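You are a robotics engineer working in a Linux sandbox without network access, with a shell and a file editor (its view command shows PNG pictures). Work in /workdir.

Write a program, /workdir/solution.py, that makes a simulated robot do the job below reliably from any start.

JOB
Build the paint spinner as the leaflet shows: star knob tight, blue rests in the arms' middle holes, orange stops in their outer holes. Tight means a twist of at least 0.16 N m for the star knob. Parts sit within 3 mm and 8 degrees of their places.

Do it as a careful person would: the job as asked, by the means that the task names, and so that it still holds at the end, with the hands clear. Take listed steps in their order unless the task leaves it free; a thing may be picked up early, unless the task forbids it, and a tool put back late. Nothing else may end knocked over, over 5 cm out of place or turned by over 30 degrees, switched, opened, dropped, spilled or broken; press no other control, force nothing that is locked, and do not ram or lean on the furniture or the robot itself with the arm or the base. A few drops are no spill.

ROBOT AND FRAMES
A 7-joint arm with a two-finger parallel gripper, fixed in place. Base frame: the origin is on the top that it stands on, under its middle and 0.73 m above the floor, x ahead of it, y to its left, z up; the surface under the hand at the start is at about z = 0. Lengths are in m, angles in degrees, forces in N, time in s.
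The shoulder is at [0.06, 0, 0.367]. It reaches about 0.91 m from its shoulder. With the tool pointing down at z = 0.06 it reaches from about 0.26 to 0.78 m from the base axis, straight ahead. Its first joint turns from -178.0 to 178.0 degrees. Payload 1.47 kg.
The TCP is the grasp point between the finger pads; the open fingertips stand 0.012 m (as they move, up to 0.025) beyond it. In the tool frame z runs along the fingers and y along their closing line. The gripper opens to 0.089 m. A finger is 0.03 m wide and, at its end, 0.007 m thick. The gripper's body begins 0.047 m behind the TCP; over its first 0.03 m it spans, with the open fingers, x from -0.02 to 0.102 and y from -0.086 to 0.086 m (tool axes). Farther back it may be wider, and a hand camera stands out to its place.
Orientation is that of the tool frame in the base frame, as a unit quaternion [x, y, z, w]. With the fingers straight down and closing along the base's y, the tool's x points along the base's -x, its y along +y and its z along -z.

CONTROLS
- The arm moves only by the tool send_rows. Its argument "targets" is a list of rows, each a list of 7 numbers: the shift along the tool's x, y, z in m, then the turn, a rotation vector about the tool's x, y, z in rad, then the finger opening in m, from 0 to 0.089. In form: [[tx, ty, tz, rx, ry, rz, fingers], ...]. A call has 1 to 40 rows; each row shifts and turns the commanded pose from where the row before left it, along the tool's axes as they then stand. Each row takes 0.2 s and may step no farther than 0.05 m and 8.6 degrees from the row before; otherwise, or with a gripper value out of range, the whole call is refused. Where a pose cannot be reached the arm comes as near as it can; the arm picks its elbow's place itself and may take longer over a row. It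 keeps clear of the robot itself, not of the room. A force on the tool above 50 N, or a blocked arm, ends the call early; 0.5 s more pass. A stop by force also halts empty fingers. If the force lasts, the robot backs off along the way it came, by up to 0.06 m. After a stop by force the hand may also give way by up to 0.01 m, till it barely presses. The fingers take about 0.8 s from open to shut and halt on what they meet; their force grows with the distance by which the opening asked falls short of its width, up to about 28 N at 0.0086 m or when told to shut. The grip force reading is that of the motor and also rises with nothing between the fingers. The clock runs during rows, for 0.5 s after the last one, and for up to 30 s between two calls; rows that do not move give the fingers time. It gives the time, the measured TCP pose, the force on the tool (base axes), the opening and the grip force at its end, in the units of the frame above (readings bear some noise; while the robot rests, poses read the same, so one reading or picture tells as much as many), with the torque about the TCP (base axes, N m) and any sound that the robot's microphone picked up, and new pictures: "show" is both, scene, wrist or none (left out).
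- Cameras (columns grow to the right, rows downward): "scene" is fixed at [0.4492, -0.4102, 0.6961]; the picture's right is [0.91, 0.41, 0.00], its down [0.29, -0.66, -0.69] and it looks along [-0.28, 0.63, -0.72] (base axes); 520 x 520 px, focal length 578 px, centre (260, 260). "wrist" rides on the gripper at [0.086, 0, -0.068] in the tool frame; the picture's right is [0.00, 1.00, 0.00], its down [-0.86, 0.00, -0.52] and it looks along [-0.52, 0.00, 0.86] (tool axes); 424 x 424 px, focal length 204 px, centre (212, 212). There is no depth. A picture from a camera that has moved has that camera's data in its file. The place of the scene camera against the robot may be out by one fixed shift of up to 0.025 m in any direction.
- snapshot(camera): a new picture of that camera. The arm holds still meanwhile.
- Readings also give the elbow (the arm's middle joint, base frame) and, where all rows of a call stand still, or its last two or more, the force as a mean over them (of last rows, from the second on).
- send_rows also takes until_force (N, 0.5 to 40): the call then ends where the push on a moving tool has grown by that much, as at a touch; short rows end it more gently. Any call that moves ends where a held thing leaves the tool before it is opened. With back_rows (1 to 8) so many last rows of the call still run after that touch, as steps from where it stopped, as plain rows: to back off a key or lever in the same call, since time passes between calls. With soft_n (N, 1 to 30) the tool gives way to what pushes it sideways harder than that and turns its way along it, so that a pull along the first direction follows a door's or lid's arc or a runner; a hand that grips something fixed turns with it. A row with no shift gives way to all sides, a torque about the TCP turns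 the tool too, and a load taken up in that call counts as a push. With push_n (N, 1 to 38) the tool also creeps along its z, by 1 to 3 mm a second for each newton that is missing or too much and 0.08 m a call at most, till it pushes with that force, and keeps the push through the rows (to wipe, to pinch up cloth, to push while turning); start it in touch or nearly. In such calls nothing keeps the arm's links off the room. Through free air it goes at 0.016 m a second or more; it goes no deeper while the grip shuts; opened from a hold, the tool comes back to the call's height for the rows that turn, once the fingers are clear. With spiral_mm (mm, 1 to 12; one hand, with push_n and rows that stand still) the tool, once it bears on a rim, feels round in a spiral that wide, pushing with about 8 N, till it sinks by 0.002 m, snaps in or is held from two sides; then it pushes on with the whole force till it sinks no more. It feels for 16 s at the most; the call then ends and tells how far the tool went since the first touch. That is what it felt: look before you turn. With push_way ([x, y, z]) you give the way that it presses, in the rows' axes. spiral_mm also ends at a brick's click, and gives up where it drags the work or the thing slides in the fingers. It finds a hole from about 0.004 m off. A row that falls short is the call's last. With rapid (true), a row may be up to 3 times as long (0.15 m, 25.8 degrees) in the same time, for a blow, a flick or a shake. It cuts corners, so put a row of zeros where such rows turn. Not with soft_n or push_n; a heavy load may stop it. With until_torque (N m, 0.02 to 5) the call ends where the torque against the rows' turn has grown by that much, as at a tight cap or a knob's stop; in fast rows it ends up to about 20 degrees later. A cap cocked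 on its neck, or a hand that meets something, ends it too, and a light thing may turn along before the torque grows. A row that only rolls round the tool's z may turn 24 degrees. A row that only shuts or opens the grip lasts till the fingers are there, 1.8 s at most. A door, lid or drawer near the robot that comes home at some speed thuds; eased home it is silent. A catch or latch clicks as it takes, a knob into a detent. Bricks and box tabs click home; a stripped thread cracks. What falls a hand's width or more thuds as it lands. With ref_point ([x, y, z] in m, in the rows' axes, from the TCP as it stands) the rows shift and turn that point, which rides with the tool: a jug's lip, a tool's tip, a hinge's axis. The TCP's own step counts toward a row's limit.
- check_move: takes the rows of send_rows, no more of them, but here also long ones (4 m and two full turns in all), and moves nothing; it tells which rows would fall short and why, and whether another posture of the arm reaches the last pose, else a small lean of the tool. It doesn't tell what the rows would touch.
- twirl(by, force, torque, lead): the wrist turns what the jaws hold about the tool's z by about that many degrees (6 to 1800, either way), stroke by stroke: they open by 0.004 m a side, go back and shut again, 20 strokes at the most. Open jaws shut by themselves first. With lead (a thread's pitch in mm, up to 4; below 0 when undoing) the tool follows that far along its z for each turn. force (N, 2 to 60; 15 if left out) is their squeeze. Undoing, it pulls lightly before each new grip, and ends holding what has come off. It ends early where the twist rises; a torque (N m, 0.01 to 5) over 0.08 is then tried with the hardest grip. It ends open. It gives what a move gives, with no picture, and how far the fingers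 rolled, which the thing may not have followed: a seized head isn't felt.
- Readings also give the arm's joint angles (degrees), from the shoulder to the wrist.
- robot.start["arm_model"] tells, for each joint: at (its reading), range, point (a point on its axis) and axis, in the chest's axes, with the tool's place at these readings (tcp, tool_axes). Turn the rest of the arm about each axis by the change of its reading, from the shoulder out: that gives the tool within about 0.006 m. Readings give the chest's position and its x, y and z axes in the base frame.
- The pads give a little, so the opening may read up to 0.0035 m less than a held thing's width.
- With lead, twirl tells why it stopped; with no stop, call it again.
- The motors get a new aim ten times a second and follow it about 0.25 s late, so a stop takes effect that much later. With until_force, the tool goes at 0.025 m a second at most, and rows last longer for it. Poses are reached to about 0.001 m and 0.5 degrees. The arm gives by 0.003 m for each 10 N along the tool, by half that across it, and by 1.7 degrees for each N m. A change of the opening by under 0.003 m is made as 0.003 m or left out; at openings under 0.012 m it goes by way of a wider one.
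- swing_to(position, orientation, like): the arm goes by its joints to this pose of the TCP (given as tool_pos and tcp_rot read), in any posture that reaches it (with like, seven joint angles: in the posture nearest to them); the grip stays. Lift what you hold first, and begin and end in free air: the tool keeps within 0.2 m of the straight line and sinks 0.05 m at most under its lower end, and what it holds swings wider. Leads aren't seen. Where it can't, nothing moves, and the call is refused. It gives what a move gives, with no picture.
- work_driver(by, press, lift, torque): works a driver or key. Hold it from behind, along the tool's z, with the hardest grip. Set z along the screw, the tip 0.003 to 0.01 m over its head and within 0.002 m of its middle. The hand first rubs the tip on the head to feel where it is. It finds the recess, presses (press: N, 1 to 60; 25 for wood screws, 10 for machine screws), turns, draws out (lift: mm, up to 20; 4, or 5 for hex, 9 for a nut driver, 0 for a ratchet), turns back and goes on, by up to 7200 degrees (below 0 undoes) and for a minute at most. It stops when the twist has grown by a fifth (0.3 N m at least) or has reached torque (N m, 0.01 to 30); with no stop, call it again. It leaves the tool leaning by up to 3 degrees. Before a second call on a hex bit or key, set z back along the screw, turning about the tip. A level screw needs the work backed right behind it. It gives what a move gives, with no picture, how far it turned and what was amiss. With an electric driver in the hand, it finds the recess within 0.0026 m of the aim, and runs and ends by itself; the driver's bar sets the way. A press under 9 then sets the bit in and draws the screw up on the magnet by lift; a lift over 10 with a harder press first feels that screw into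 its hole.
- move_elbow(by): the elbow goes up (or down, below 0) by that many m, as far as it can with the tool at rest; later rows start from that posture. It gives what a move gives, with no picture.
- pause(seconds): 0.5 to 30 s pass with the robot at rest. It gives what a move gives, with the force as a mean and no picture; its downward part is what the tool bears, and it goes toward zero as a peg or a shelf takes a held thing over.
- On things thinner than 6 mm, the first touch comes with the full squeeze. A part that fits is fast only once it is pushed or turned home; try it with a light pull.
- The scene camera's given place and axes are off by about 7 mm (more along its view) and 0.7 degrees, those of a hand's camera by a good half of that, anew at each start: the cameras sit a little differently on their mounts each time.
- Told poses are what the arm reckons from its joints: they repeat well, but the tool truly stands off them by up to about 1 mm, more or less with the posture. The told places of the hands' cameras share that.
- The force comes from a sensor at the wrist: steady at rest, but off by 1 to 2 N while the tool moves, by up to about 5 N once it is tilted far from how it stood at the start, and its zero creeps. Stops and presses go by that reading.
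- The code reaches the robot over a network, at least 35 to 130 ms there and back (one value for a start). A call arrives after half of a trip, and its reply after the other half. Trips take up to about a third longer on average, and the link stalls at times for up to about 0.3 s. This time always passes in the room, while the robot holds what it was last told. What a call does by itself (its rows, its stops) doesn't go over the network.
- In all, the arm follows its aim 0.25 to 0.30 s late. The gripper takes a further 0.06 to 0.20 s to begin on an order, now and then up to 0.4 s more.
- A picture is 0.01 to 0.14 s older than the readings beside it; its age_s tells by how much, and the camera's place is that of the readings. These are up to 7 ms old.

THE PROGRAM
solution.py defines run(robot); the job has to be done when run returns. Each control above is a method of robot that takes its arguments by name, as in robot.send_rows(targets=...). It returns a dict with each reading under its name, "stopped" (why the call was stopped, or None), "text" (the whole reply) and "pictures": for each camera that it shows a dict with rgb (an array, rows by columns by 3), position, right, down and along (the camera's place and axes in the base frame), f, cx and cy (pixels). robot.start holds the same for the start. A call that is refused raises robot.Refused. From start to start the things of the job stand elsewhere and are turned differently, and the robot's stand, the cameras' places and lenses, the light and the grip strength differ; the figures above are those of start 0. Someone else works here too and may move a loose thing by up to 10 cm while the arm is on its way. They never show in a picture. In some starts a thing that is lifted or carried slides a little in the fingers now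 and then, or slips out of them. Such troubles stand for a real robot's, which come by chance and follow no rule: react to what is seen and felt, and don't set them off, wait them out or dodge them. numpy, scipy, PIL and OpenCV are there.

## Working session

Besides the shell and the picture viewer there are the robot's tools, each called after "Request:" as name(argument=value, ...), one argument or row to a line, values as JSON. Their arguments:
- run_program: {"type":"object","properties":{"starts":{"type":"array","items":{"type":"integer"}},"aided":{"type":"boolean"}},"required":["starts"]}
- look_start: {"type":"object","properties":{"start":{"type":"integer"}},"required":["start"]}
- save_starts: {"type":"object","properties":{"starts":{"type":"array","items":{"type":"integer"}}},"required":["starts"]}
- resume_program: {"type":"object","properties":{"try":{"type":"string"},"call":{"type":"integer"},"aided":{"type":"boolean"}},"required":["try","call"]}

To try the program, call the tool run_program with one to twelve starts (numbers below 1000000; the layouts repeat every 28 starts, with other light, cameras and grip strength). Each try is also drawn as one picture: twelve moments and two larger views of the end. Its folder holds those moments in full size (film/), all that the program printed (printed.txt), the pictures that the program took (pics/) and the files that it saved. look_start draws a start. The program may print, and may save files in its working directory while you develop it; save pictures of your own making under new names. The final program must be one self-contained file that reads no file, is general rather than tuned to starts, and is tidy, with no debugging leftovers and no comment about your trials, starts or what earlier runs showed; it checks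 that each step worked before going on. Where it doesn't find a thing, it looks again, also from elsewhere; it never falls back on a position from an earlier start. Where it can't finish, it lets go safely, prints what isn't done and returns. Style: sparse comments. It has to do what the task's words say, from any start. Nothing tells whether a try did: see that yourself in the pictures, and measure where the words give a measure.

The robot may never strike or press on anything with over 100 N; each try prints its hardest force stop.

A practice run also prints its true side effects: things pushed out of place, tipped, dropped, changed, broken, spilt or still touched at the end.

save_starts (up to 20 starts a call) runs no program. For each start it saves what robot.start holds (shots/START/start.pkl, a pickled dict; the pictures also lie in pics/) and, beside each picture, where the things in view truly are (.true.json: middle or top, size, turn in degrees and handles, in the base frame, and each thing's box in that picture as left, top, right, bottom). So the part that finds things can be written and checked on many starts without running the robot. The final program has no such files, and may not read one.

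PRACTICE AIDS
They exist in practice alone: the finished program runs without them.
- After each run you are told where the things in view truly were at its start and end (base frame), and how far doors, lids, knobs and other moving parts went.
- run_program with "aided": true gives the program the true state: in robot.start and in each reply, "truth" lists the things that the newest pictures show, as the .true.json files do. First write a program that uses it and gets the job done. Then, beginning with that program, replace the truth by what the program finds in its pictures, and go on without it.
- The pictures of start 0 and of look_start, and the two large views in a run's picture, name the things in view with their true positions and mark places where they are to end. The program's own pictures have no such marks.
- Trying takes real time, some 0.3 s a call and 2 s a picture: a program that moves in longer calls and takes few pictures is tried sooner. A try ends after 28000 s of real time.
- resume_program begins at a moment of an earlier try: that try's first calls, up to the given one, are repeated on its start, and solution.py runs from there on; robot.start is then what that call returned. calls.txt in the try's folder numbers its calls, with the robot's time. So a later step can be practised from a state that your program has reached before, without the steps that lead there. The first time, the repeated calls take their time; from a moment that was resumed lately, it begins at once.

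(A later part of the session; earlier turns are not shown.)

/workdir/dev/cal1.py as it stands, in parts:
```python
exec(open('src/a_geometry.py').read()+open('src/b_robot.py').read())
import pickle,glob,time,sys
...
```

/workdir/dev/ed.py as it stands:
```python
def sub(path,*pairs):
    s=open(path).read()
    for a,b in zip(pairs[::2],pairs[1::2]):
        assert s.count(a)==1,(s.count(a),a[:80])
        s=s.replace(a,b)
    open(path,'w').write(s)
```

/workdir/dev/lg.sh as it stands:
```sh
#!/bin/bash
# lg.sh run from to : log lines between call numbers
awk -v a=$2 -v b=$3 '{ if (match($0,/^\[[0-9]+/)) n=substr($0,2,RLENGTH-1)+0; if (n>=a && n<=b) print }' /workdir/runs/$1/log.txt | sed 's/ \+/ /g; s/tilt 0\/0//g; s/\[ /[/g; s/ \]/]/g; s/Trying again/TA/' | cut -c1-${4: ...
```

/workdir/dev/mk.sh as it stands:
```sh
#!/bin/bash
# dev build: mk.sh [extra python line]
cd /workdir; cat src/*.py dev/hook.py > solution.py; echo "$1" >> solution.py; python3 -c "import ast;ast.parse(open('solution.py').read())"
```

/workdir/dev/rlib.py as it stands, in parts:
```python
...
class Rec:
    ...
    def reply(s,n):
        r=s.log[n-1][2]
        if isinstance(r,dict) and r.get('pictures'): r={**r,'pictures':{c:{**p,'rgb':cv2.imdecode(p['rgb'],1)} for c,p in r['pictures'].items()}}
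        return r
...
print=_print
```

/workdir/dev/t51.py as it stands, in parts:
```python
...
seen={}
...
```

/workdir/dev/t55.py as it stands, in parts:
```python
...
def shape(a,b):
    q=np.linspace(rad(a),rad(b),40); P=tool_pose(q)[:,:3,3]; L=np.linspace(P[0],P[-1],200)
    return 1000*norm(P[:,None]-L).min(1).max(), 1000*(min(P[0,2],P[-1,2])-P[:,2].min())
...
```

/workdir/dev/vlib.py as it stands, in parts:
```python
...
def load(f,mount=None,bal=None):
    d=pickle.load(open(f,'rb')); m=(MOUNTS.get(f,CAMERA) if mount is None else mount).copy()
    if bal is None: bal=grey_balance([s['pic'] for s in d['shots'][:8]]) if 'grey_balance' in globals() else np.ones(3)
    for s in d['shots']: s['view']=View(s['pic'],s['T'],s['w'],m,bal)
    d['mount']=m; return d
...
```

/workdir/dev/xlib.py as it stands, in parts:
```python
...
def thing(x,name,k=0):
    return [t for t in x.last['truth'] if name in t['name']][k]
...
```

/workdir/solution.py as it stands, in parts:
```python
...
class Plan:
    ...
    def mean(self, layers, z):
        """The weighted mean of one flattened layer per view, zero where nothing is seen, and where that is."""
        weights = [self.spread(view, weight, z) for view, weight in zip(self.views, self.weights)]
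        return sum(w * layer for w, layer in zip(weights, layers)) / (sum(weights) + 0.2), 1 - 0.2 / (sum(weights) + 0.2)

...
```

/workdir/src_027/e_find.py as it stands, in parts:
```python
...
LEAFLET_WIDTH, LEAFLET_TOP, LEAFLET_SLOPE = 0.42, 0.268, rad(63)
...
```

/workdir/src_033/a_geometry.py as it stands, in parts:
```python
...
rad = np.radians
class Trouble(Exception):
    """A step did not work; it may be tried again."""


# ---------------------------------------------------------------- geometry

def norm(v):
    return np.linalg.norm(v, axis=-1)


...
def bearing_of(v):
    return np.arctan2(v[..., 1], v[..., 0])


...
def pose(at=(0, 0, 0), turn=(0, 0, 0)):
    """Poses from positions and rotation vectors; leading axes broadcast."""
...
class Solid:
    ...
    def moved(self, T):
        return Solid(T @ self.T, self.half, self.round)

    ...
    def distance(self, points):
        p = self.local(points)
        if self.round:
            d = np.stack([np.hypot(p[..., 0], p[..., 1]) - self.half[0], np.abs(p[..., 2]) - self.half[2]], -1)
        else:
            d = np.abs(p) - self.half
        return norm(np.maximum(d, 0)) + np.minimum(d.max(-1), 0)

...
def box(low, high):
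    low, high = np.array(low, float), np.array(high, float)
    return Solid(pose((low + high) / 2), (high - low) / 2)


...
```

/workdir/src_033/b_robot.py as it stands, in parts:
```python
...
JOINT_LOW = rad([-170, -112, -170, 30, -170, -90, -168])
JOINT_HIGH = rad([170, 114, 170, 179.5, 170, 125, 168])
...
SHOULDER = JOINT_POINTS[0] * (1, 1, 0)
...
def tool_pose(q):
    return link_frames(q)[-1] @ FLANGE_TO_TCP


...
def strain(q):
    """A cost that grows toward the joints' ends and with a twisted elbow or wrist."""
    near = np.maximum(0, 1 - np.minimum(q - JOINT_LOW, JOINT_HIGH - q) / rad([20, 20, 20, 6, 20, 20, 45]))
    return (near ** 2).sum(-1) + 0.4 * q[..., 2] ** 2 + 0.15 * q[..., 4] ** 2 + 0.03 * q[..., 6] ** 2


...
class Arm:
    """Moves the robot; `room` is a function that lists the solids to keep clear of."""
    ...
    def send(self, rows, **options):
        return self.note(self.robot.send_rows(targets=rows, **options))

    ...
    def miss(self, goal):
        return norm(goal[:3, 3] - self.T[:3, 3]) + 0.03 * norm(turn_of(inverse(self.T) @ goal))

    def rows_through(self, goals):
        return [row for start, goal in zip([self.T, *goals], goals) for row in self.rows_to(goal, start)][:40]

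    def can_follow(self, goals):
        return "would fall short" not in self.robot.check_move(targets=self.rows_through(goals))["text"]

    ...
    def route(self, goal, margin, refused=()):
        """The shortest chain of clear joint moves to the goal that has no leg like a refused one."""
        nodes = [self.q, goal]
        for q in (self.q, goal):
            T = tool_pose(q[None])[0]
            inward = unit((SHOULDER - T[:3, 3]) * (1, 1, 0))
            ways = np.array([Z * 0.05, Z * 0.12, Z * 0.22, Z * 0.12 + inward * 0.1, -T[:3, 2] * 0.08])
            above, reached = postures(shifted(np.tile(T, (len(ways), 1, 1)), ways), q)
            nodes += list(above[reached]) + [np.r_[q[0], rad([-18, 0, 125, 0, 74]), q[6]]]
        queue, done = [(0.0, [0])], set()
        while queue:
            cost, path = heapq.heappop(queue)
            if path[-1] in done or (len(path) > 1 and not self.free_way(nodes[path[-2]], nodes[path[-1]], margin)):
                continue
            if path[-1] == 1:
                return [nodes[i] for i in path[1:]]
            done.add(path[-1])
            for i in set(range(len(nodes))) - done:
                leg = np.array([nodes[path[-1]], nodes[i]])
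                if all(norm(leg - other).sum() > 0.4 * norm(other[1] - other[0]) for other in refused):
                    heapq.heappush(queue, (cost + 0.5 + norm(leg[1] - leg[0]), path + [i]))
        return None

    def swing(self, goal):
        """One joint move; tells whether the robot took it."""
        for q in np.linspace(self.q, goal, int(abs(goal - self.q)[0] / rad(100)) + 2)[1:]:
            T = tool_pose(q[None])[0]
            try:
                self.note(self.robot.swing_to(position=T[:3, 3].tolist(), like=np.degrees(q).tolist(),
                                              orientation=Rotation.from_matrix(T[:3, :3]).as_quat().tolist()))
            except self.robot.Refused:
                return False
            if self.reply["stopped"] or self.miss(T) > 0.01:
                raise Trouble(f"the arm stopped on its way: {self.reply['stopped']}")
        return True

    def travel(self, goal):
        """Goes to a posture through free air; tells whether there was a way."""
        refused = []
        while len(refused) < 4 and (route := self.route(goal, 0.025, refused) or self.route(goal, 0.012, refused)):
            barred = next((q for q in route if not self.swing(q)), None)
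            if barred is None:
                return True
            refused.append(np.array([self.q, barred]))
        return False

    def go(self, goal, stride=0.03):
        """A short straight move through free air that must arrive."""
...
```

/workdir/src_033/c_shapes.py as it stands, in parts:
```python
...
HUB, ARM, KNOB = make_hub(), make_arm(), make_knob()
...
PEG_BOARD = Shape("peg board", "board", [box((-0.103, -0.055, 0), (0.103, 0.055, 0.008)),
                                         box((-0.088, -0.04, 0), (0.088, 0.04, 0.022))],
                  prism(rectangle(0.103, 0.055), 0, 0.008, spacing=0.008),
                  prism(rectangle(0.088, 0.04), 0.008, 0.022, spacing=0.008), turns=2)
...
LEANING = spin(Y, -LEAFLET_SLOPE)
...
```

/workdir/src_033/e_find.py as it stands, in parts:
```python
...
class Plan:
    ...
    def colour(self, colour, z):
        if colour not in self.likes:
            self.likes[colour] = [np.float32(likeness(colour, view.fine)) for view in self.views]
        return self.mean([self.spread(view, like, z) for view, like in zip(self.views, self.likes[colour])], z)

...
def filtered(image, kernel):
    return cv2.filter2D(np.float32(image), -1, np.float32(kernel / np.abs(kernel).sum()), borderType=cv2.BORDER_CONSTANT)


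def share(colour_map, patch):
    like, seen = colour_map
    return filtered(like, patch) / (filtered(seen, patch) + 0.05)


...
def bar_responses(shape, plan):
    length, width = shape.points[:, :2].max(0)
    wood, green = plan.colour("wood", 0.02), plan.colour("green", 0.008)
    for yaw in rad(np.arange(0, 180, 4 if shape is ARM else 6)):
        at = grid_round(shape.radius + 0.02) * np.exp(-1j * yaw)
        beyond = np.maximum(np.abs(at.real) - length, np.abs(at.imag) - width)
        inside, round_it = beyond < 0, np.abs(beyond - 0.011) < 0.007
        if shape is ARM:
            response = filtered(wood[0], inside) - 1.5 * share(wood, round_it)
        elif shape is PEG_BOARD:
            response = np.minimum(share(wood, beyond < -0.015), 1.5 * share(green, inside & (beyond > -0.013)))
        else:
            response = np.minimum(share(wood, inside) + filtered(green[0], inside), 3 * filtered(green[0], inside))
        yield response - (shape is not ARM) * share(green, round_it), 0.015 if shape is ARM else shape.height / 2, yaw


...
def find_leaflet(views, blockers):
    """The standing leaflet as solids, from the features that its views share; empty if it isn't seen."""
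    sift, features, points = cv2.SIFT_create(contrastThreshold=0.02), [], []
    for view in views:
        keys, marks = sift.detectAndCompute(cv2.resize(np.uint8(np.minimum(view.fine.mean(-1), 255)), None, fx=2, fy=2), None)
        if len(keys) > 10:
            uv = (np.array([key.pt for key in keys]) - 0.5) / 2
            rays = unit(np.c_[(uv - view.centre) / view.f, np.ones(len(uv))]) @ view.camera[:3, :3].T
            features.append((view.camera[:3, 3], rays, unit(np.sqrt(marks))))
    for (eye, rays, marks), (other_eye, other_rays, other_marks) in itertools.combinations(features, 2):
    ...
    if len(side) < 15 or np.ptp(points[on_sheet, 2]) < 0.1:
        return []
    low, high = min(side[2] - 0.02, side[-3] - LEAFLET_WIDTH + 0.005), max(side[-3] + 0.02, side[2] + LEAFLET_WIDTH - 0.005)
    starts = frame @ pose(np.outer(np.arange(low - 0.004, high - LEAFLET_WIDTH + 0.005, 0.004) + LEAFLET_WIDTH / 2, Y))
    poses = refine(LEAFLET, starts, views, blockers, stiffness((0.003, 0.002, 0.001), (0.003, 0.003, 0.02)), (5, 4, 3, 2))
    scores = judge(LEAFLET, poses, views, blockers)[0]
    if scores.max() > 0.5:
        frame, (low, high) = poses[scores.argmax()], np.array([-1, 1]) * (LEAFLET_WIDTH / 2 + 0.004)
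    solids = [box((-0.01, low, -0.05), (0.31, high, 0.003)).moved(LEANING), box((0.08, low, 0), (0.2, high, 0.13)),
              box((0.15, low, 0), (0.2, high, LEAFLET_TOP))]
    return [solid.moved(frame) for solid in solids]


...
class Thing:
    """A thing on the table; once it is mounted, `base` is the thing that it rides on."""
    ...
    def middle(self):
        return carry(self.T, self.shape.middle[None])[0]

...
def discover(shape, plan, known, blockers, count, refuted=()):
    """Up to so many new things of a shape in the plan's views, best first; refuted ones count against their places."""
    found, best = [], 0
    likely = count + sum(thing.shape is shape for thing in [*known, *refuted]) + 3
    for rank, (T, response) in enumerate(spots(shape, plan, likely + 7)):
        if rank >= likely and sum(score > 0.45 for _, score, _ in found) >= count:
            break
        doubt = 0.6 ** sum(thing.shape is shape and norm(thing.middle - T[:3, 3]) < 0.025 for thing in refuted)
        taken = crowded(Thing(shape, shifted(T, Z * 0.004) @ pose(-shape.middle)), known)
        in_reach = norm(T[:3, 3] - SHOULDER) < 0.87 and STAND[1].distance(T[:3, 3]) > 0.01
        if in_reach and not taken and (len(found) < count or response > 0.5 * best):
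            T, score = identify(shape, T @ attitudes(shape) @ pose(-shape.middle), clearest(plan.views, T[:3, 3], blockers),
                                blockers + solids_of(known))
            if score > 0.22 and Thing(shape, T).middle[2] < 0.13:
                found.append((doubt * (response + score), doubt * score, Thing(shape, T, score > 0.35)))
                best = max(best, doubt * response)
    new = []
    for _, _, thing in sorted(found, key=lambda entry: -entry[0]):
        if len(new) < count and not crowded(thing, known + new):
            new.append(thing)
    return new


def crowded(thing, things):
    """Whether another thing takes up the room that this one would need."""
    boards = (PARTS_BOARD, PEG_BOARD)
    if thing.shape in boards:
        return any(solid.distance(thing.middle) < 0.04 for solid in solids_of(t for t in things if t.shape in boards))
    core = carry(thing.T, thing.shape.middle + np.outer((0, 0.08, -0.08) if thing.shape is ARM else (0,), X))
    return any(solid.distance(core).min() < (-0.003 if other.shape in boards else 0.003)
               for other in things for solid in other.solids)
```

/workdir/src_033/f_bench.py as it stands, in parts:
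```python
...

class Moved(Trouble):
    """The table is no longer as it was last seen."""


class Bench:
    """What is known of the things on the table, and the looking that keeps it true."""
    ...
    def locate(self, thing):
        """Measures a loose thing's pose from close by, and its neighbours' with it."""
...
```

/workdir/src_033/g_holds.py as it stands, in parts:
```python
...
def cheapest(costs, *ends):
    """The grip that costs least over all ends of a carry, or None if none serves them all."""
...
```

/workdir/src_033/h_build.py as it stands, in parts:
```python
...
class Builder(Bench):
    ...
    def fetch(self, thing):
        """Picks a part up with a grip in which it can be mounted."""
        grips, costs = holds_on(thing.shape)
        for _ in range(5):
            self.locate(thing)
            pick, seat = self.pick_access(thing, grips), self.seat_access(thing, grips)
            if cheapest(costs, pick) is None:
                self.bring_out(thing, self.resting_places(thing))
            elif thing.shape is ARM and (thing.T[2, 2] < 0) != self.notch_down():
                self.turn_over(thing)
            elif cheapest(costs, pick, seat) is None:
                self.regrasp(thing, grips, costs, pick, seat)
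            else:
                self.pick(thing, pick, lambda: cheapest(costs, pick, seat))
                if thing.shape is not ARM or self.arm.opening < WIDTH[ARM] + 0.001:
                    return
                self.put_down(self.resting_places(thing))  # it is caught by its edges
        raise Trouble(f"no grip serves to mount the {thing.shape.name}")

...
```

View /workdir/pics/m.png

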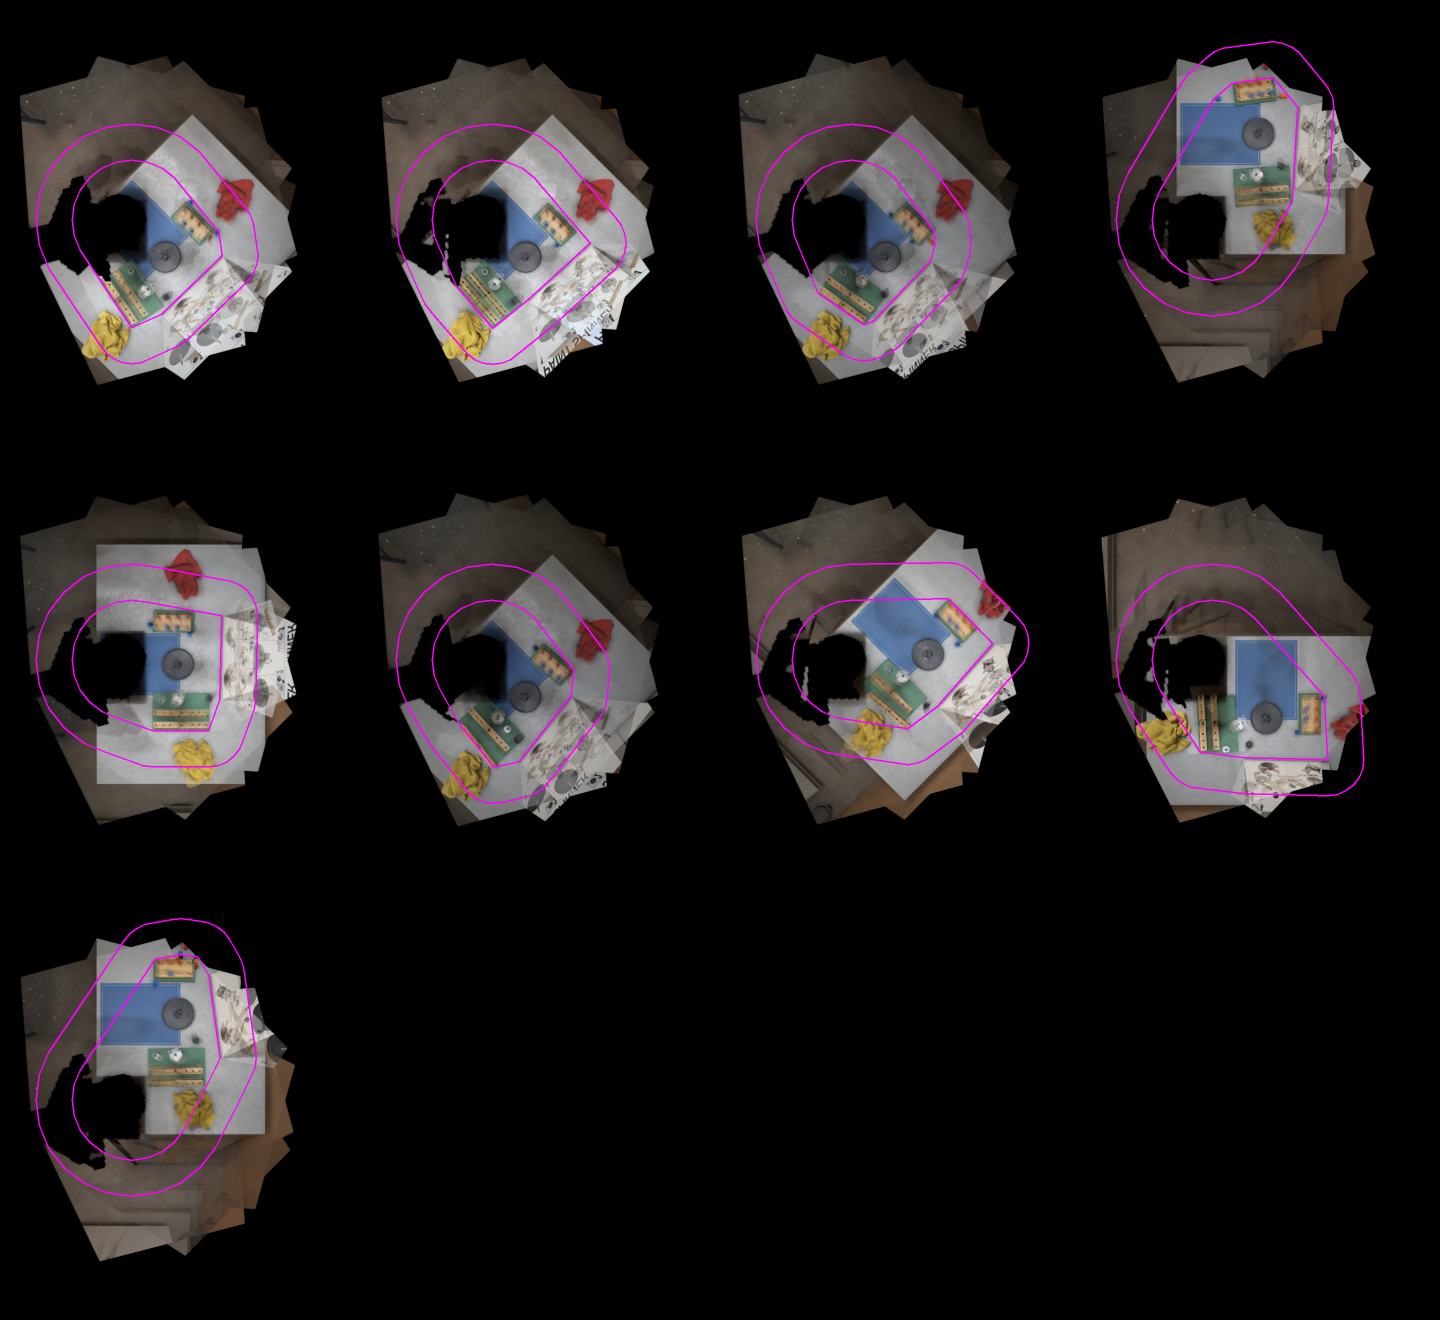

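```bash
cd /workdir && cat > /tmp/e1.py <<'E'
exec(open('dev/ed.py').read())
sub('src/b_robot.py',
'''    """A cost that grows toward the joints' ends and with a twisted elbow or wrist."""
    near = np.maximum(0, 1 - np.minimum(q - JOINT_LOW, JOINT_HIGH - q) / rad([20, 20, 20, 6, 20, 20, 45]))
    return (near ** 2).sum(-1) + 0.4 * q[..., 2] ** 2 + 0.15 * q[..., 4] ** 2 + 0.03 * q[..., 6] ** 2
''',
'''    """A cost that grows toward the joints' ends, with a twisted elbow or wrist, and with the camera by the forearm."""
    near = np.maximum(0, 1 - np.minimum(q - JOINT_LOW, JOINT_HIGH - q) / rad([20, 20, 20, 6, 20, 80, 45]))
    tucked = np.maximum(0, -q[..., 5] * np.cos(q[..., 6]) - 0.6)
    return (near ** 2).sum(-1) + 3 * tucked ** 2 + q ** 2 @ (0, 0, 0.4, 0, 0.15, 0, 0.03)
'''.replace("20, 80, 45","20, 20, 45").replace("3 * tucked ** 2 +","3 * tucked ** 2 + 3 * np.minimum(q[..., 5], 0) ** 2 +"),
'''            if self.reply["stopped"] or self.miss(T) > 0.01:
                raise Trouble(f"the arm stopped on its way: {self.reply['stopped']}")
        return True
''',
'''            if self.reply["stopped"] or self.miss(T) > 0.01:
                raise Moved(f"the arm stopped on its way: {self.reply['stopped']}")
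        return True

    def trace(self, goal):
        """Takes the tool along a joint move's way by rows; tells whether it arrived."""
        way = tool_pose(np.linspace(self.q, goal, int(np.abs(goal - self.q).sum() / rad(8)) + 2)[1:])
        for stretch in np.split(way, np.arange(13, len(way), 13)):
            if not self.can_follow(stretch):
                return False
            if self.send(self.rows_through(stretch))["stopped"]:
                raise Moved(f"the arm stopped on its way: {self.reply['stopped']}")
        return self.miss(way[-1]) < 0.01
''',
'''            if barred is None:
                return True
            refused.append(np.array([self.q, barred]))
''',
'''            if barred is None:
                return True
            refused.append(np.array([self.q, barred]))
            if self.trace(barred) and barred is goal:
                return True
''',
'''(cost + 0.5 + norm(leg[1] - leg[0]), path + [i])''','''(cost + 0.5 + norm(leg[1] - leg[0]) + strain(leg[1]), path + [i])''')
sub('src/f_bench.py','''

class Moved(Trouble):
    """The table is no longer as it was last seen."""
''','')
sub('src/a_geometry.py','''    """A step did not work; it may be tried again."""
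''','''    """A step did not work; it may be tried again."""


class Moved(Trouble):
    """The table is no longer as it was last seen."""
''')
sub('src/e_find.py',
'''    solids = [box((-0.01, low, -0.05), (0.31, high, 0.003)).moved(LEANING), box((0.08, low, 0), (0.2, high, 0.13)),
              box((0.15, low, 0), (0.2, high, LEAFLET_TOP))]
''','''    solids = [box((-0.01, low, -0.05), (0.31, high, 0.003)).moved(LEANING), box((0.08, low, 0), (0.2, high, 0.13)),
              box((0.15, low, 0), (0.2, high, LEAFLET_TOP))]
    solids += [box((0, -1, 0), (1, 1, 1)).moved(pose((0.2, end, 0), Z * rad(10) * np.sign(end - (low + high) / 2))) for end in (low, high)]
''',
'''    """The standing leaflet as solids, from''','''    """The standing leaflet and the wall behind it as solids, from''',
'''    wood, green = plan.colour("wood", 0.02), plan.colour("green", 0.008)
    for yaw in rad(np.arange(0, 180, 4 if shape is ARM else 6)):
''','''    woods = {z: plan.colour("wood", z) for z in ((0.02, 0.05, 0.075) if shape is ARM else (0.02,))}
    green = plan.colour("green", 0.008)
    for (z, wood), yaw in itertools.product(woods.items(), rad(np.arange(0, 180, 4 if shape is ARM else 6))):
''',
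'''            response = filtered(wood[0], inside) - 1.5 * share(wood, round_it)
        elif shape is PEG_BOARD:
            response = np.minimum(share(wood, beyond < -0.015), 1.5 * share(green, inside & (beyond > -0.013)))
        else:
            response = np.minimum(share(wood, inside) + filtered(green[0], inside), 3 * filtered(green[0], inside))
        yield response - (shape is not ARM) * share(green, round_it), 0.015 if shape is ARM else shape.height / 2, yaw
''','''            yield filtered(wood[0], inside) - 1.5 * share(wood, round_it), z - 0.005, yaw
            continue
        if shape is PEG_BOARD:
            response = np.minimum(share(wood, beyond < -0.015), 1.5 * share(green, inside & (beyond > -0.013)))
        else:
            response = np.minimum(share(wood, inside) + filtered(green[0], inside), 3 * filtered(green[0], inside))
        yield response - share(green, round_it), shape.height / 2, yaw
''',
'''score > 0.22 and Thing(shape, T).middle[2] < 0.13''','''score > 0.22 and -0.01 < Thing(shape, T).middle[2] < 0.13''',
'''    return any(solid.distance(core).min() < (-0.003 if other.shape in boards else 0.003)
               for other in things for solid in other.solids)
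''','''    gaps = [solid.distance(core) + (0.003 if other.shape in boards else -0.003) for other in things for solid in other.solids]
    return np.median(np.min(gaps, 0, initial=1)) < 0
''')
sub('src/h_build.py',
'''        for _ in range(5):
            self.locate(thing)
''','''        for attempt in range(5):
            self.locate(thing)
''','''            elif cheapest(costs, pick, seat) is None:
''','''            elif cheapest(costs, pick, seat) is None or not (attempt or thing.tries % 4):
''')
E
python3 /tmp/e1.py; sed -n '/^def strain/,/^def pointing/p' src/b_robot.py; cat dev/t51.py; grep -n "def ramp" -A4 src/*.py; dev/brief.sh 033_start29 70 | cut -c1-150 | sed -n 1,60p
```

```text
def strain(q):
    """A cost that grows toward the joints' ends, with a twisted elbow or wrist, and with the camera by the forearm."""
    near = np.maximum(0, 1 - np.minimum(q - JOINT_LOW, JOINT_HIGH - q) / rad([20, 20, 20, 6, 20, 20, 45]))
    tucked = np.maximum(0, -q[..., 5] * np.cos(q[..., 6]) - 0.6)
    return (near ** 2).sum(-1) + 3 * tucked ** 2 + 3 * np.minimum(q[..., 5], 0) ** 2 + q ** 2 @ (0, 0, 0.4, 0, 0.15, 0, 0.03)


def pointing_down(at, azimuth, lean=0.0):
# regression: first stock-taking on recorded runs against the truth
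exec(open('dev/rlib.py').read())
np.set_printoptions(precision=0)
QUIET=True
names=sorted(os.path.basename(os.path.dirname(f)) for f in glob.glob('runs/0[23]*/rec.pkl'))
seen={}
for nm in names:
    if int(nm[:3])>=22: seen.setdefault(int(nm.split('start')[1]),nm)
for s,nm in sorted(seen.items())[int(sys.argv[1])::2]:
    r=Rec(nm); ks=[k for k in sorted(r.states) if k>0]
    if not ks or 0 not in r.states: continue
    b=r.bench(ks[0]); ns=r.snaps(0,19)[:8]; views=[r.view(n,b) for n in ns]
    truth={}
    for n in ns:
        for t in r.log[n-1][2]['truth']:
            if t['name'] in KIND: truth[t['name'],tuple(np.round(t['centre'],2))]=t
    b.leaflet=find_leaflet(views,STAND); b.things=[]; t0=time.time(); b.find_things(STOCK,views); row=[]
    for th in b.things:
        e=min([norm(th.middle-t['centre']) for t in truth.values() if KIND[t['name']] is th.shape]+[9])
        shr=max(v.sees(carry(th.T,th.shape.points),b.blockers(th)).mean() for v in views)
        if e>0.008 or not th.sure or shr<0.4: row.append(f'{th.shape.name} e{e*1000:.0f} {th.sure} sh{shr:.2f}')
    print(s,len(b.things),f'{time.time()-t0:.0f}s',row,flush=True)
src/d_match.py:3:def ramp(value, low, high):
src/d_match.py-4-    return np.clip((value - low) / (high - low), 0, 1)
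src/d_match.py-5-
src/d_match.py-6-
src/d_match.py-7-# hue from and to, saturation at which a colour begins and is full, brightness under which it fades
32 stock {};50 slid [23. 39.8 0. ] 0;71 DROPPED bearing [156. 252.9 141.5];98 stock {};135 M bearing;152 DROPPED hub [231.3 235.8 170.2];181 stock {};
```

```bash
cd /workdir && export OMP_NUM_THREADS=1 OPENBLAS_NUM_THREADS=1 && cat > dev/t56.py <<'E'
exec(open('dev/rlib.py').read())
for nm,a,b in (('033_start29',440,580),('033_start37',440,560),('033_start41',480,600),('033_start42',280,360),('033_start58',400,480)):
    r=Rec(nm); print(nm,[k for k in sorted(r.states) if a<=k<=b])
E
python3 dev/t56.py; dev/lg.sh 033_start29 470 520 130 | tail -22; dev/lg.sh 033_start41 520 572 130 | tail -14; dev/lg.sh 033_start42 295 345 130 | tail; dev/lg.sh 033_start58 410 470 130 | tail -12; (python3 dev/t51.py 0 > /tmp/r0.txt & python3 dev/t51.py 1 > /tmp/r1.txt; wait; cat /tmp/r0.txt /tmp/r1.txt)
```

```text
033_start29 [455, 477, 537, 546, 555, 564, 573]
033_start37 [458, 526, 535, 544, 552]
033_start41 [525]
033_start42 [295, 314, 338]
033_start58 [421, 440, 464]
[470 774s] grasp star knob tool az 79 lean -0 side -0 grip [-0.2 0. 35.4] pitch -0.0 w 0.0335
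[474 779s] DROPPED star knob [246.2 220.5 186.4]
>>> TA: test drop
[494 802s] spinner 8 True err [0.3 0.1 1.6] |err [-0.4 -0.2 1.] tilt 1/0 yaw -0.5|err [-0.5 0.2 1.1] tilt 179/0 yaw 89.7
[499 815s] spinner 2 True err [0.7 -0.4 0.5] |err [-0.3 -0.3 0.6] tilt 1/0 yaw -0.3|err [0.1 -0.1 0.2] tilt 180/0 yaw 89.7
[503 824s] spinner 4 True err [0.7 -0.3 0.6] |err [-0.3 -0.4 0.3]  yaw -0.3|err [0.1 -0. 0.2] tilt 180/0 yaw 89.7
[503 824s] inspected 0 0
[503 824s] stock {} leaflet 3 cloths 8
[508 834s] identify star knob 2 0.54 err [0.2 -0.2 0.3] tilt 180/180 true [255. 368. 12.]
[512 843s] confirm err [0.3 -0.1 0.6] tilt 180/180 true [255. 368. 12.]
[516 850s] grasp star knob tool az -164 lean -15 side 0 grip [-9.6 0. 7.2] pitch 165.0 w 0.0348
[519 852s] in hand 0.66 err [-0.6 -0.3 0.8] tilt 180/180 tool az -164 lean -15 side 0 grip [-9.1 -0. 6.9] pitch 165.3 w 0.0348
 REFUSED 520 swing_to it found no way there; nothing moved
 REFUSED 985 swing_to it found no way there; nothing moved
 REFUSED 986 swing_to it found no way there; nothing moved
 REFUSED 987 swing_to it found no way there; nothing moved
 REFUSED 988 swing_to it found no way there; nothing moved
 REFUSED 989 swing_to it found no way there; nothing moved
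 REFUSED 990 swing_to it found no way there; nothing moved
 REFUSED 991 swing_to it found no way there; nothing moved
 REFUSED 992 swing_to it found no way there; nothing moved
 REFUSED 993 swing_to it found no way there; nothing moved
 REFUSED 994 swing_to it found no way there; nothing moved
 REFUSED 995 swing_to it found no way there; nothing moved
 REFUSED 996 swing_to it found no way there; nothing moved
>>> Not mounted: 4 blue rest, 4 orange stop.
>>> END calls 1006 pictures 149
[303 498s] confirm err [0.7 -0.5 1.] tilt 180/180 yaw -0.4 true [29. 388. 15.]
[307 505s] grasp arm tool az 46 lean -0 side 0 grip [45.1 -0. 13.5] pitch 180.0 w 0.0281
[311 510s] DROPPED arm [217.1 236.2 178.3]
>>> TA: test drop
[329 527s] spinner 7 True err [-0.6 -0.4 0.8] |err [-0.2 -0.7 0.9] tilt 1/0 yaw -0.4
[334 538s] spinner 2 True err [-1.1 -1.1 0.3] |err [-0.6 -1.1 0.2]  yaw -0.3
[338 546s] spinner 4 True err [-1.3 -0.8 0.5] |err [-0.6 -1. 0.5]  yaw -0.3
[338 546s] inspected 0 0
[338 546s] stock {'arm': 1} leaflet 3 cloths 7
>>> TA: a arm is missing
[421 668s] MOUNTED arm
[425 674s] identify arm 2 0.51 err [8.6 15.4 0.3] tilt 180/0 yaw -0.4 true [63. 351. 15.]
[429 677s] confirm err [8.7 15.3 0.6] tilt 180/0 yaw -0.5 true [63. 351. 15.]
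[433 683s] grasp arm tool az 65 lean -8 side 0 grip [58.4 -0. 7.8] pitch 172.0 w 0.0281
[437 688s] DROPPED arm [195.2 240.6 181.]
>>> TA: test drop
[455 705s] spinner 7 True err [0.2 -1. 1.8] |err [0.2 -1.1 1.7]  yaw -0.4
[460 719s] spinner 2 True err [-0.1 -1.3 0.7] |err [-0.3 -1. 0.6]  yaw -0.4
[464 727s] spinner 4 True err [-0.3 -1.2 0.9] |err [-0.4 -1. 0.9]  yaw -0.4
[464 727s] inspected 0 0
[464 727s] stock {'arm': 1} leaflet 3 cloths 9
>>> TA: a arm is missing
3 16 31s []
7 16 32s []
16 16 33s []
20 16 29s ['blue rest e4 False sh1.00', 'blue rest e8 False sh0.43']
29 16 28s []
33 16 27s []
36 16 31s []
38 16 36s []
40 16 34s []
42 16 36s []
44 16 30s []
46 16 32s []
51 16 31s []
53 16 27s []
55 16 25s []
59 16 26s []
4 16 30s []
9 16 30s []
19 16 33s []
22 16 32s []
28 16 28s []
30 16 32s []
34 16 30s []
37 16 31s []
39 16 29s []
41 16 32s []
43 16 27s []
45 16 27s []
49 16 26s []
52 16 28s []
54 16 29s []
58 16 28s []
```

```bash
cd /workdir && dev/mk.sh "RESUME=('033_start29',537); STOP_AT=640"; cat dev/lg.sh dev/brief.sh
```

```text
#!/bin/bash
# lg.sh run from to : log lines between call numbers
awk -v a=$2 -v b=$3 '{ if (match($0,/^\[[0-9]+/)) n=substr($0,2,RLENGTH-1)+0; if (n>=a && n<=b) print }' /workdir/runs/$1/log.txt | sed 's/ \+/ /g; s/tilt 0\/0//g; s/\[ /[/g; s/ \]/]/g; s/Trying again/TA/' | cut -c1-${4:-170} | uniq
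#!/bin/bash
# brief.sh run : the notable lines
grep -E "DROPPED|>>>|MOUNTED|stock|put down|brought|turned|slid|REFUSED|stop " /workdir/runs/$1/log.txt | grep -v "test drop" | grep -vE "^\[[0-9]+ [0-9]+s\]  (identify|grasp|seat)" | sed -E 's/ +/ /g; s/Trying again/TA/; s/ (tool az|leaflet|err).*//; s/^\[([0-9]+) [0-9]+s\]/\1/; s/MOUNTED/M/; s/blue rest/rest/; s/orange stop/stop/; s/star knob/knob/; s/>>> //; s/REFUSED [0-9]+/REFUSED/' | cut -c1-${2:-90} | uniq -c | sed -E 's/^ +1 //; s/^ +([0-9]+) /\1x /' | tr '\n' ';'; echo
```

Request:
resume_program(
  try="033_start29",
  call=537,
  aided=true,
)

```text
start 29: the program ran to its end; ended at 1223 s after 131 calls; force stops 0; side effects: none; picture: runs/034_start29/film.png
truly, at the start (base frame, m): spinner foot middle [0.226, 0.184, 0.043], turned -45.0 degrees; spinner hub middle [0.079, 0.328, 0.024], turned -41.0 degrees; spinner arm middle [-0.008, 0.416, 0.015], turned 49.0 degrees; spinner arm middle [0.035, 0.379, 0.015], turned 49.0 degrees; blue canvas rest middle [0.303, -0.011, 0.027], turned -44.0 degrees; blue canvas rest middle [0.336, 0.023, 0.027], turned -44.0 degrees; blue canvas rest middle [0.37, 0.058, 0.027], turned -44.0 degrees; blue canvas rest middle [0.383, 0.126, 0.017], turned -47.0 degrees; orange canvas stop middle [0.339, -0.046, 0.034], turned -44.0 degrees; orange canvas stop middle [0.372, -0.012, 0.034], turned -44.0 degrees; orange canvas stop middle [0.406, 0.023, 0.034], turned -44.0 degrees; orange canvas stop middle [0.439, 0.057, 0.034], turned -44.0 degrees; star knob middle [0.162, 0.409, 0.02], turned 4.0 degrees; red tea towel middle [0.56, -0.097, 0.019], its own corners [[0.561, -0.046, 0.001], [0.475, -0.085, 0.024], [0.479, -0.14, 0.003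], [0.655, -0.185, 0.001]], 33% lying open; peg board middle [0.371, 0.023, 0.011], turned -44.0 degrees
truly, at the end (base frame, m): spinner foot middle [0.246, 0.221, 0.043], turned -45.0 degrees; spinner hub middle [0.246, 0.221, 0.052], turned -30.0 degrees; spinner arm middle [0.246, 0.221, 0.065], turned 60.0 degrees; spinner arm middle [0.246, 0.221, 0.072], turned 150.0 degrees; blue canvas rest middle [0.176, 0.427, 0.025], turned 40.0 degrees; blue canvas rest middle [0.336, 0.023, 0.027], turned -44.0 degrees; blue canvas rest middle [0.37, 0.058, 0.027], turned -44.0 degrees; blue canvas rest middle [0.383, 0.126, 0.017], turned -47.0 degrees; orange canvas stop middle [0.339, -0.046, 0.034], turned -44.0 degrees; orange canvas stop middle [0.372, -0.012, 0.034], turned -44.0 degrees; orange canvas stop middle [0.406, 0.023, 0.034], turned -44.0 degrees; orange canvas stop middle [0.439, 0.057, 0.034], turned -44.0 degrees; star knob middle [0.246, 0.221, 0.085], turned 141.0 degrees; spinner parts board middle [0.044, 0.372, 0.004], turned -41.0 degrees; yellow t-shirt middle [-0.054, 0.575, 0.031], its own corners (two of the hem, then the upper outer ends) [[-0.084, 0.589, 0.009], [-0.071, 0.566, 0.001], [-0.073, 0.472, 0.001], [-0.002, 0.664, 0.002]], the middle of its top edge [-0.011, 0.556, 0.002], 21% lying open; spinner leaflet middle [0.466, 0.337, 0.133], turned -43.0 degrees
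Trying again: the star knob is not where it was
Trying again: no way to bring the blue rest to its seat
END calls 668 pictures 171
```

```bash
cd /workdir && dev/lg.sh 034_start29 537 700 190
```

```text
[542 883s] identify star knob 2 0.01 err [-157.2 30.8 2.2]  true [165. 331. 12.]
>>> TA: the star knob is not where it was
[557 902s] spinner 7 True err [0.6 0.2 1.2] |err [-0.4 -0. 0.5] tilt 1/0 yaw -0.2|err [-1.4 -1.3 2.6] tilt 179/0 yaw -89.3
[562 914s] spinner 2 True err [0.3 -0.3 0.5] |err [-0.2 -0.2 0.2]  yaw -0.1|err [-0.1 -1.4 -2.3] tilt 179/0 yaw 0.8
[566 923s] spinner 4 True err [0.5 -0.6 0.8] |err [-0.3 -0.2 0.1]  yaw -0.1|err [0.4 -0.3 -0.1] tilt 180/0 yaw 0.0
[566 923s] inspected 0 0
[566 923s] stock {} leaflet 3 cloths 6
[570 932s] identify star knob 2 0.54 err [-0.2 0.3 0.9]  true [165. 331. 12.]
[575 938s] confirm err [-0.5 0. 1.3]  true [165. 331. 12.]
[580 945s] grasp star knob tool az 71 lean -0 side 0 grip [-0.3 -0. 34.8] pitch -0.0 w 0.0348
[586 952s] in hand 0.43 err [0.5 0.5 0.1] tilt 1/0 tool az 45 lean 0 side 0 grip [0.5 -0.1 35.1] pitch -0.6 w 0.0348
[586 952s] spinner 1 True err [0.1 -0.2 0.2] |err [-0.5 0. 0.1] tilt 1/0 yaw -0.2|err [-1.4 -2.2 2.5] tilt 178/0 yaw -89.0
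[592 961s] lower True 7.9 [-0.3, 0.5, 0.1] [0. -0. 0.]
 twirl [0.2457, 0.2207, 0.1138] 0.0515 fingers rolled: 720.0; strokes: 6
 twirl [0.2464, 0.2206, 0.1104] 0.0512 fingers rolled: 720.0; strokes: 6
 stop 598 twirl the twist at the wrist rose to the torque asked fo [-0.1, 0.5, 0.7] [0.2467, 0.2207, 0.1078]
 twirl [0.2467, 0.2207, 0.1078] 0.0515 fingers rolled: 673.0; strokes: 7; stopped: the twist at the wrist rose to the torque asked for
[605 1138s] spinner 2 True err [0. -0.3 0.6] |err [0.4 -0.2 0.6] tilt 1/0 yaw -0.1|err [-0.6 -1.4 -3.2] tilt 178/0 yaw 0.9
[605 1138s] seat star knob 0.0 0.56 err [0.1 -0.2 0.7]  true [246. 221. 85.]
[605 1138s] MOUNTED star knob
[609 1143s] identify blue rest 2 0.63 err [-0.1 -0.4 0.8]  true [303. -11. 27.]
[613 1147s] confirm err [-0.2 -0.6 0.7]  true [303. -11. 27.]
[621 1157s] grasp blue rest tool az -5 lean 0 side -0 grip [-0.2 0. 40.2] pitch 0.0 w 0.022
[627 1166s] in hand 0.59 err [-0.6 0. 0.2]  tool az 60 lean 0 side 0 grip [-0.2 -0.1 40.4] pitch -0.1 w 0.022
[627 1166s] spinner 1 False err [-0.5 -1. 0.3] |err [-0.1 -0.2 0.2]  yaw -0.1|err [-1.2 -2. -3.4] tilt 178/0 yaw 0.9
[632 1172s] spinner 2 True err [-0.1 -0.2 0.6] |err [0.4 0. 0.5]  yaw -0.1|err [-0.7 -1.2 -2.5] tilt 178/0 yaw 0.9
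[636 1177s] in hand 0.60 err [-0.3 -0.4 0.5] tilt 1/1 tool az 60 lean 0 side 0 grip [-0.1 -0.1 40.6] pitch -0.4 w 0.022
[636 1177s] spinner 1 False err [-0.3 -0.8 0.2] |err [0.1 -0.2 0.1]  yaw -0.1|err [-0.9 -1.8 -2.9] tilt 178/0 yaw 0.9
[641 1183s] spinner 2 True err [0.1 -0.4 0.5] |err [0.2 -0.1 0.4]  yaw -0.1|err [-0.3 -0.1 2.1] tilt 176/0 yaw -90.0
[645 1189s] in hand 0.61 err [-0.5 0.5 -0.1] tilt 0/1 tool az 60 lean -0 side 0 grip [-0. -0.1 40.7] pitch -0.5 w 0.022
[645 1189s] spinner 1 False err [-0.4 -0.7 0.2] |err [0.1 -0.1 0.1]  yaw -0.0|err [-0.9 -0.4 1.7] tilt 176/0 yaw -90.0
[650 1195s] spinner 2 True err [-0.2 -0.4 0.4] |err [0.2 -0.3 -0.]  yaw 0.1|err [0.8 0.6 2.6] tilt 177/0 yaw 89.3
[654 1201s] in hand 0.57 err [0.4 0.3 0.2] tilt 0/1 tool az 60 lean -1 side 0 grip [-0. -0.2 40.7] pitch -0.4 w 0.022
[654 1201s] spinner 1 False err [-0.2 -1. 0.2] |err [0.4 -0.2 0.]  yaw -0.1|err [0.9 0. 2.4] tilt 177/0 yaw 89.3
[659 1207s] spinner 2 True err [0.1 -0.5 0.7] |err [0.6 -0.1 0.5] tilt 1/0 yaw -0.1|err [-0.6 -1.6 -3.] tilt 178/0 yaw 1.2
>>> TA: no way to bring the blue rest to its seat
[668 1223s] put down tool az 79 lean -1 side 0 grip [-0. -0.2 40.7] pitch -0.4 w 0.0295
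>>> END calls 668 pictures 171
```

```bash
cd /workdir && cat src/a_geometry.py src/b_robot.py > solution.py && cat >> solution.py <<'E'

import pickle
def run(robot):
    np.set_printoptions(precision=0,suppress=True)
    Q,B,S=pickle.load(open('/workdir/dev/swings.pkl','rb'))
    groups={}
    for a,b in B: groups.setdefault((*np.round(a[3:]/25).astype(int),*np.round(b[3:]/40).astype(int)),(a,b))
    pairs=[(rad(a),rad(b)) for a,b in groups.values() if abs(a[0]-b[0])<70 and tool_pose(rad(a)[None])[0,2,3]<0.5]
    arm=Arm(robot,lambda:[])
    home=rad([-75,-18,0,125,0,74,0]); arm.travel(home)
    f=open('log.txt','w')
    for a,b in pairs[::2]:
        az=[bearing_of(tool_pose(q[None])[0,:3,3]-SHOULDER) for q in (a,b)]
        d=rad(-85)-np.mean(az); a=a+np.eye(7)[0]*d; b=b+np.eye(7)[0]*d
        try:
            h=arm.travel(home); ok=arm.travel(a); qa=np.degrees(arm.q)
            s=arm.swing(b); t=None
            if not s:
                t=arm.trace(b)
            print(h,ok,qa,'swing',s,'trace',t,np.degrees(b),np.degrees(arm.q),file=f,flush=True)
            if t is False:
                way=tool_pose(np.linspace(arm.q,b,14)[1:]); print('     ',robot.check_move(targets=arm.rows_through(way))['text'][:260].replace('\n',' '),file=f)
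        except Trouble as e: print('trouble',e,file=f)
E
```

```text
(no output)
```

Request:
run_program(
  starts=[1],
  aided=true,
)

```text
start 1: the program ran to its end; ended at 247 s after 81 calls; force stops 0; side effects: none; picture: runs/035_start1/film.png
truly, at the start (base frame, m): spinner foot middle [0.226, 0.184, 0.043], turned -45.0 degrees; spinner hub middle [0.079, 0.328, 0.024], turned -41.0 degrees; spinner arm middle [-0.008, 0.416, 0.015], turned 49.0 degrees; spinner arm middle [0.035, 0.379, 0.015], turned 49.0 degrees; blue canvas rest middle [0.303, -0.011, 0.027], turned -44.0 degrees; blue canvas rest middle [0.336, 0.023, 0.027], turned -44.0 degrees; blue canvas rest middle [0.37, 0.058, 0.027], turned -44.0 degrees; blue canvas rest middle [0.383, 0.126, 0.017], turned -47.0 degrees; orange canvas stop middle [0.339, -0.046, 0.034], turned -44.0 degrees; orange canvas stop middle [0.372, -0.012, 0.034], turned -44.0 degrees; orange canvas stop middle [0.406, 0.023, 0.034], turned -44.0 degrees; orange canvas stop middle [0.439, 0.057, 0.034], turned -44.0 degrees; star knob middle [0.162, 0.409, 0.02], turned 4.0 degrees; red tea towel middle [0.56, -0.097, 0.019], its own corners [[0.561, -0.046, 0.001], [0.475, -0.085, 0.024], [0.479, -0.14, 0.003], [0.655, -0.185, 0.001]], 33% lying open; peg board middle [0.371, 0.023, 0.011], turned -44.0 degrees
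truly, at the end (base frame, m): spinner foot middle [0.226, 0.184, 0.043], turned -45.0 degrees; spinner hub middle [0.079, 0.328, 0.024], turned -41.0 degrees; spinner arm middle [-0.008, 0.416, 0.015], turned 49.0 degrees; spinner arm middle [0.035, 0.379, 0.015], turned 49.0 degrees; blue canvas rest middle [0.303, -0.011, 0.027], turned -44.0 degrees; blue canvas rest middle [0.336, 0.023, 0.027], turned -44.0 degrees; blue canvas rest middle [0.37, 0.058, 0.027], turned -44.0 degrees; blue canvas rest middle [0.383, 0.126, 0.017], turned -47.0 degrees; orange canvas stop middle [0.339, -0.046, 0.034], turned -44.0 degrees; orange canvas stop middle [0.372, -0.012, 0.034], turned -44.0 degrees; orange canvas stop middle [0.406, 0.023, 0.034], turned -44.0 degrees; orange canvas stop middle [0.439, 0.057, 0.034], turned -44.0 degrees; star knob middle [0.162, 0.409, 0.02], turned 4.0 degrees
```

```bash
cd /workdir && sed -E 's/ +/ /g; s/\. / /g; s/\.\]/]/g' runs/035_start1/log.txt
```

```text
True True [-70 -4 5 142 24 49 62] swing True trace None [-141 44 5 103 29 102 -161] [-141 44 5 103 29 102 -161]
True True [-48 25 -6 125 -37 98 160] swing True trace None [-49 32 -5 124 -37 93 163] [-47 32 -6 124 -36 92 163]
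True True [-72 -30 2 154 -44 45 -90] swing True trace None [-115 19 9 166 -33 -33 -10] [-112 19 7 166 -34 -34 -9]
True True [-116 -18 -3 173 48 30 56] swing True trace None [-100 32 6 125 43 89 -162] [-100 32 5 125 44 89 -162]
True True [-118 1 -9 169 -58 -39 -9] swing True trace None [-78 -6 5 159 -43 13 -25] [-85 -6 11 160 -41 12 -26]
True True [-75 -4 -8 169 66 16 56] swing False trace False [-82 -7 -1 178 89 15 32] [-75 -4 -8 169 66 16 56]
 would fall short: row 13 (row 13: the arm would meet the robot's body; short by 0.006 m and 0.0 degrees; no clear posture reaches the last pose from here; it does with the tool turned by [14.0, 6.0, 3.0] degrees about the base axes)
True True [-86 21 2 120 10 53 27] swing True trace None [-54 35 -5 121 -36 92 163] [-51 35 -9 122 -35 91 162]
True True [-32 24 -25 165 43 -26 25] swing True trace None [ -7 -18 -46 139 127 -54 -79] [ -7 -18 -46 140 127 -54 -78]
True True [-16 -26 -20 162 126 -50 -63] swing True trace None [ -67 -14 -4 147 -108 60 -45] [ -65 -13 -5 147 -107 60 -45]
True True [-85 26 -3 124 3 30 66] swing True trace None [-102 2 2 146 -91 -16 -23] [-94 1 -6 147 -90 -16 -24]
True True [-108 75 12 48 14 112 -153] swing True trace None [-97 22 2 101 24 102 28] [-93 22 -3 101 25 102 27]
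True True [-108 74 10 51 16 110 -153] swing True trace None [-97 22 2 100 24 102 28] [-94 22 -2 100 25 103 27]
True True [-93 26 -1 125 3 59 2] swing True trace None [-105 35 9 118 43 62 -151] [-104 35 8 118 44 63 -152]
True True [-73 18 -4 143 -98 28 -33] swing True trace None [-93 6 3 165 -11 -23 2] [-91 6 0 165 -12 -23 4]
True True [-63 39 -11 112 -40 58 145] swing True trace None [-98 31 5 118 25 62 0] [-96 31 4 118 26 62 0]
True True [ -82 52 10 94 20 90 -159] swing True trace None [-128 -12 -1 159 23 59 26] [-125 -12 -5 159 22 58 27]
True True [-65 17 -5 142 -44 44 151] swing True trace None [-111 26 6 128 37 62 25] [-110 26 6 128 38 62 25]
True True [ -58 20 -35 150 -7 4 -118] swing True trace None [-35 40 -10 118 -54 71 156] [-34 40 -11 118 -53 71 156]
True True [-96 10 6 150 -3 20 -38] swing True trace None [-49 47 -8 109 -39 81 158] [-46 47 -12 109 -36 79 157]
True True [-92 -4 -4 122 18 68 66] swing True trace None [-42 15 -13 119 -53 90 139] [-42 15 -14 119 -53 90 138]
True True [-90 19 1 138 -1 24 -82] swing True trace None [-44 37 -11 117 -52 75 153] [-41 38 -14 117 -50 74 152]
True True [-107 2 -17 159 -38 -45 14] swing True trace None [-60 36 -1 92 -4 82 -7] [-58 36 -2 93 -3 81 -7]
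True True [-102 -18 -27 144 -87 -23 63] swing True trace None [-60 36 -1 92 -4 82 -7] [-59 36 -2 92 -3 82 -7]
True True [-43 18 -4 119 -20 87 158] swing True trace None [-89 16 -7 142 -48 39 -37] [-85 16 -11 142 -47 38 -38]
True True [ -66 -2 -1 164 -106 14 -44] swing True trace None [-88 22 -3 166 26 -52 7] [-85 22 -6 167 25 -51 8]
True True [-70 29 3 122 12 30 83] swing True trace None [-134 34 11 86 38 101 -134] [-133 34 10 86 39 101 -135]
```

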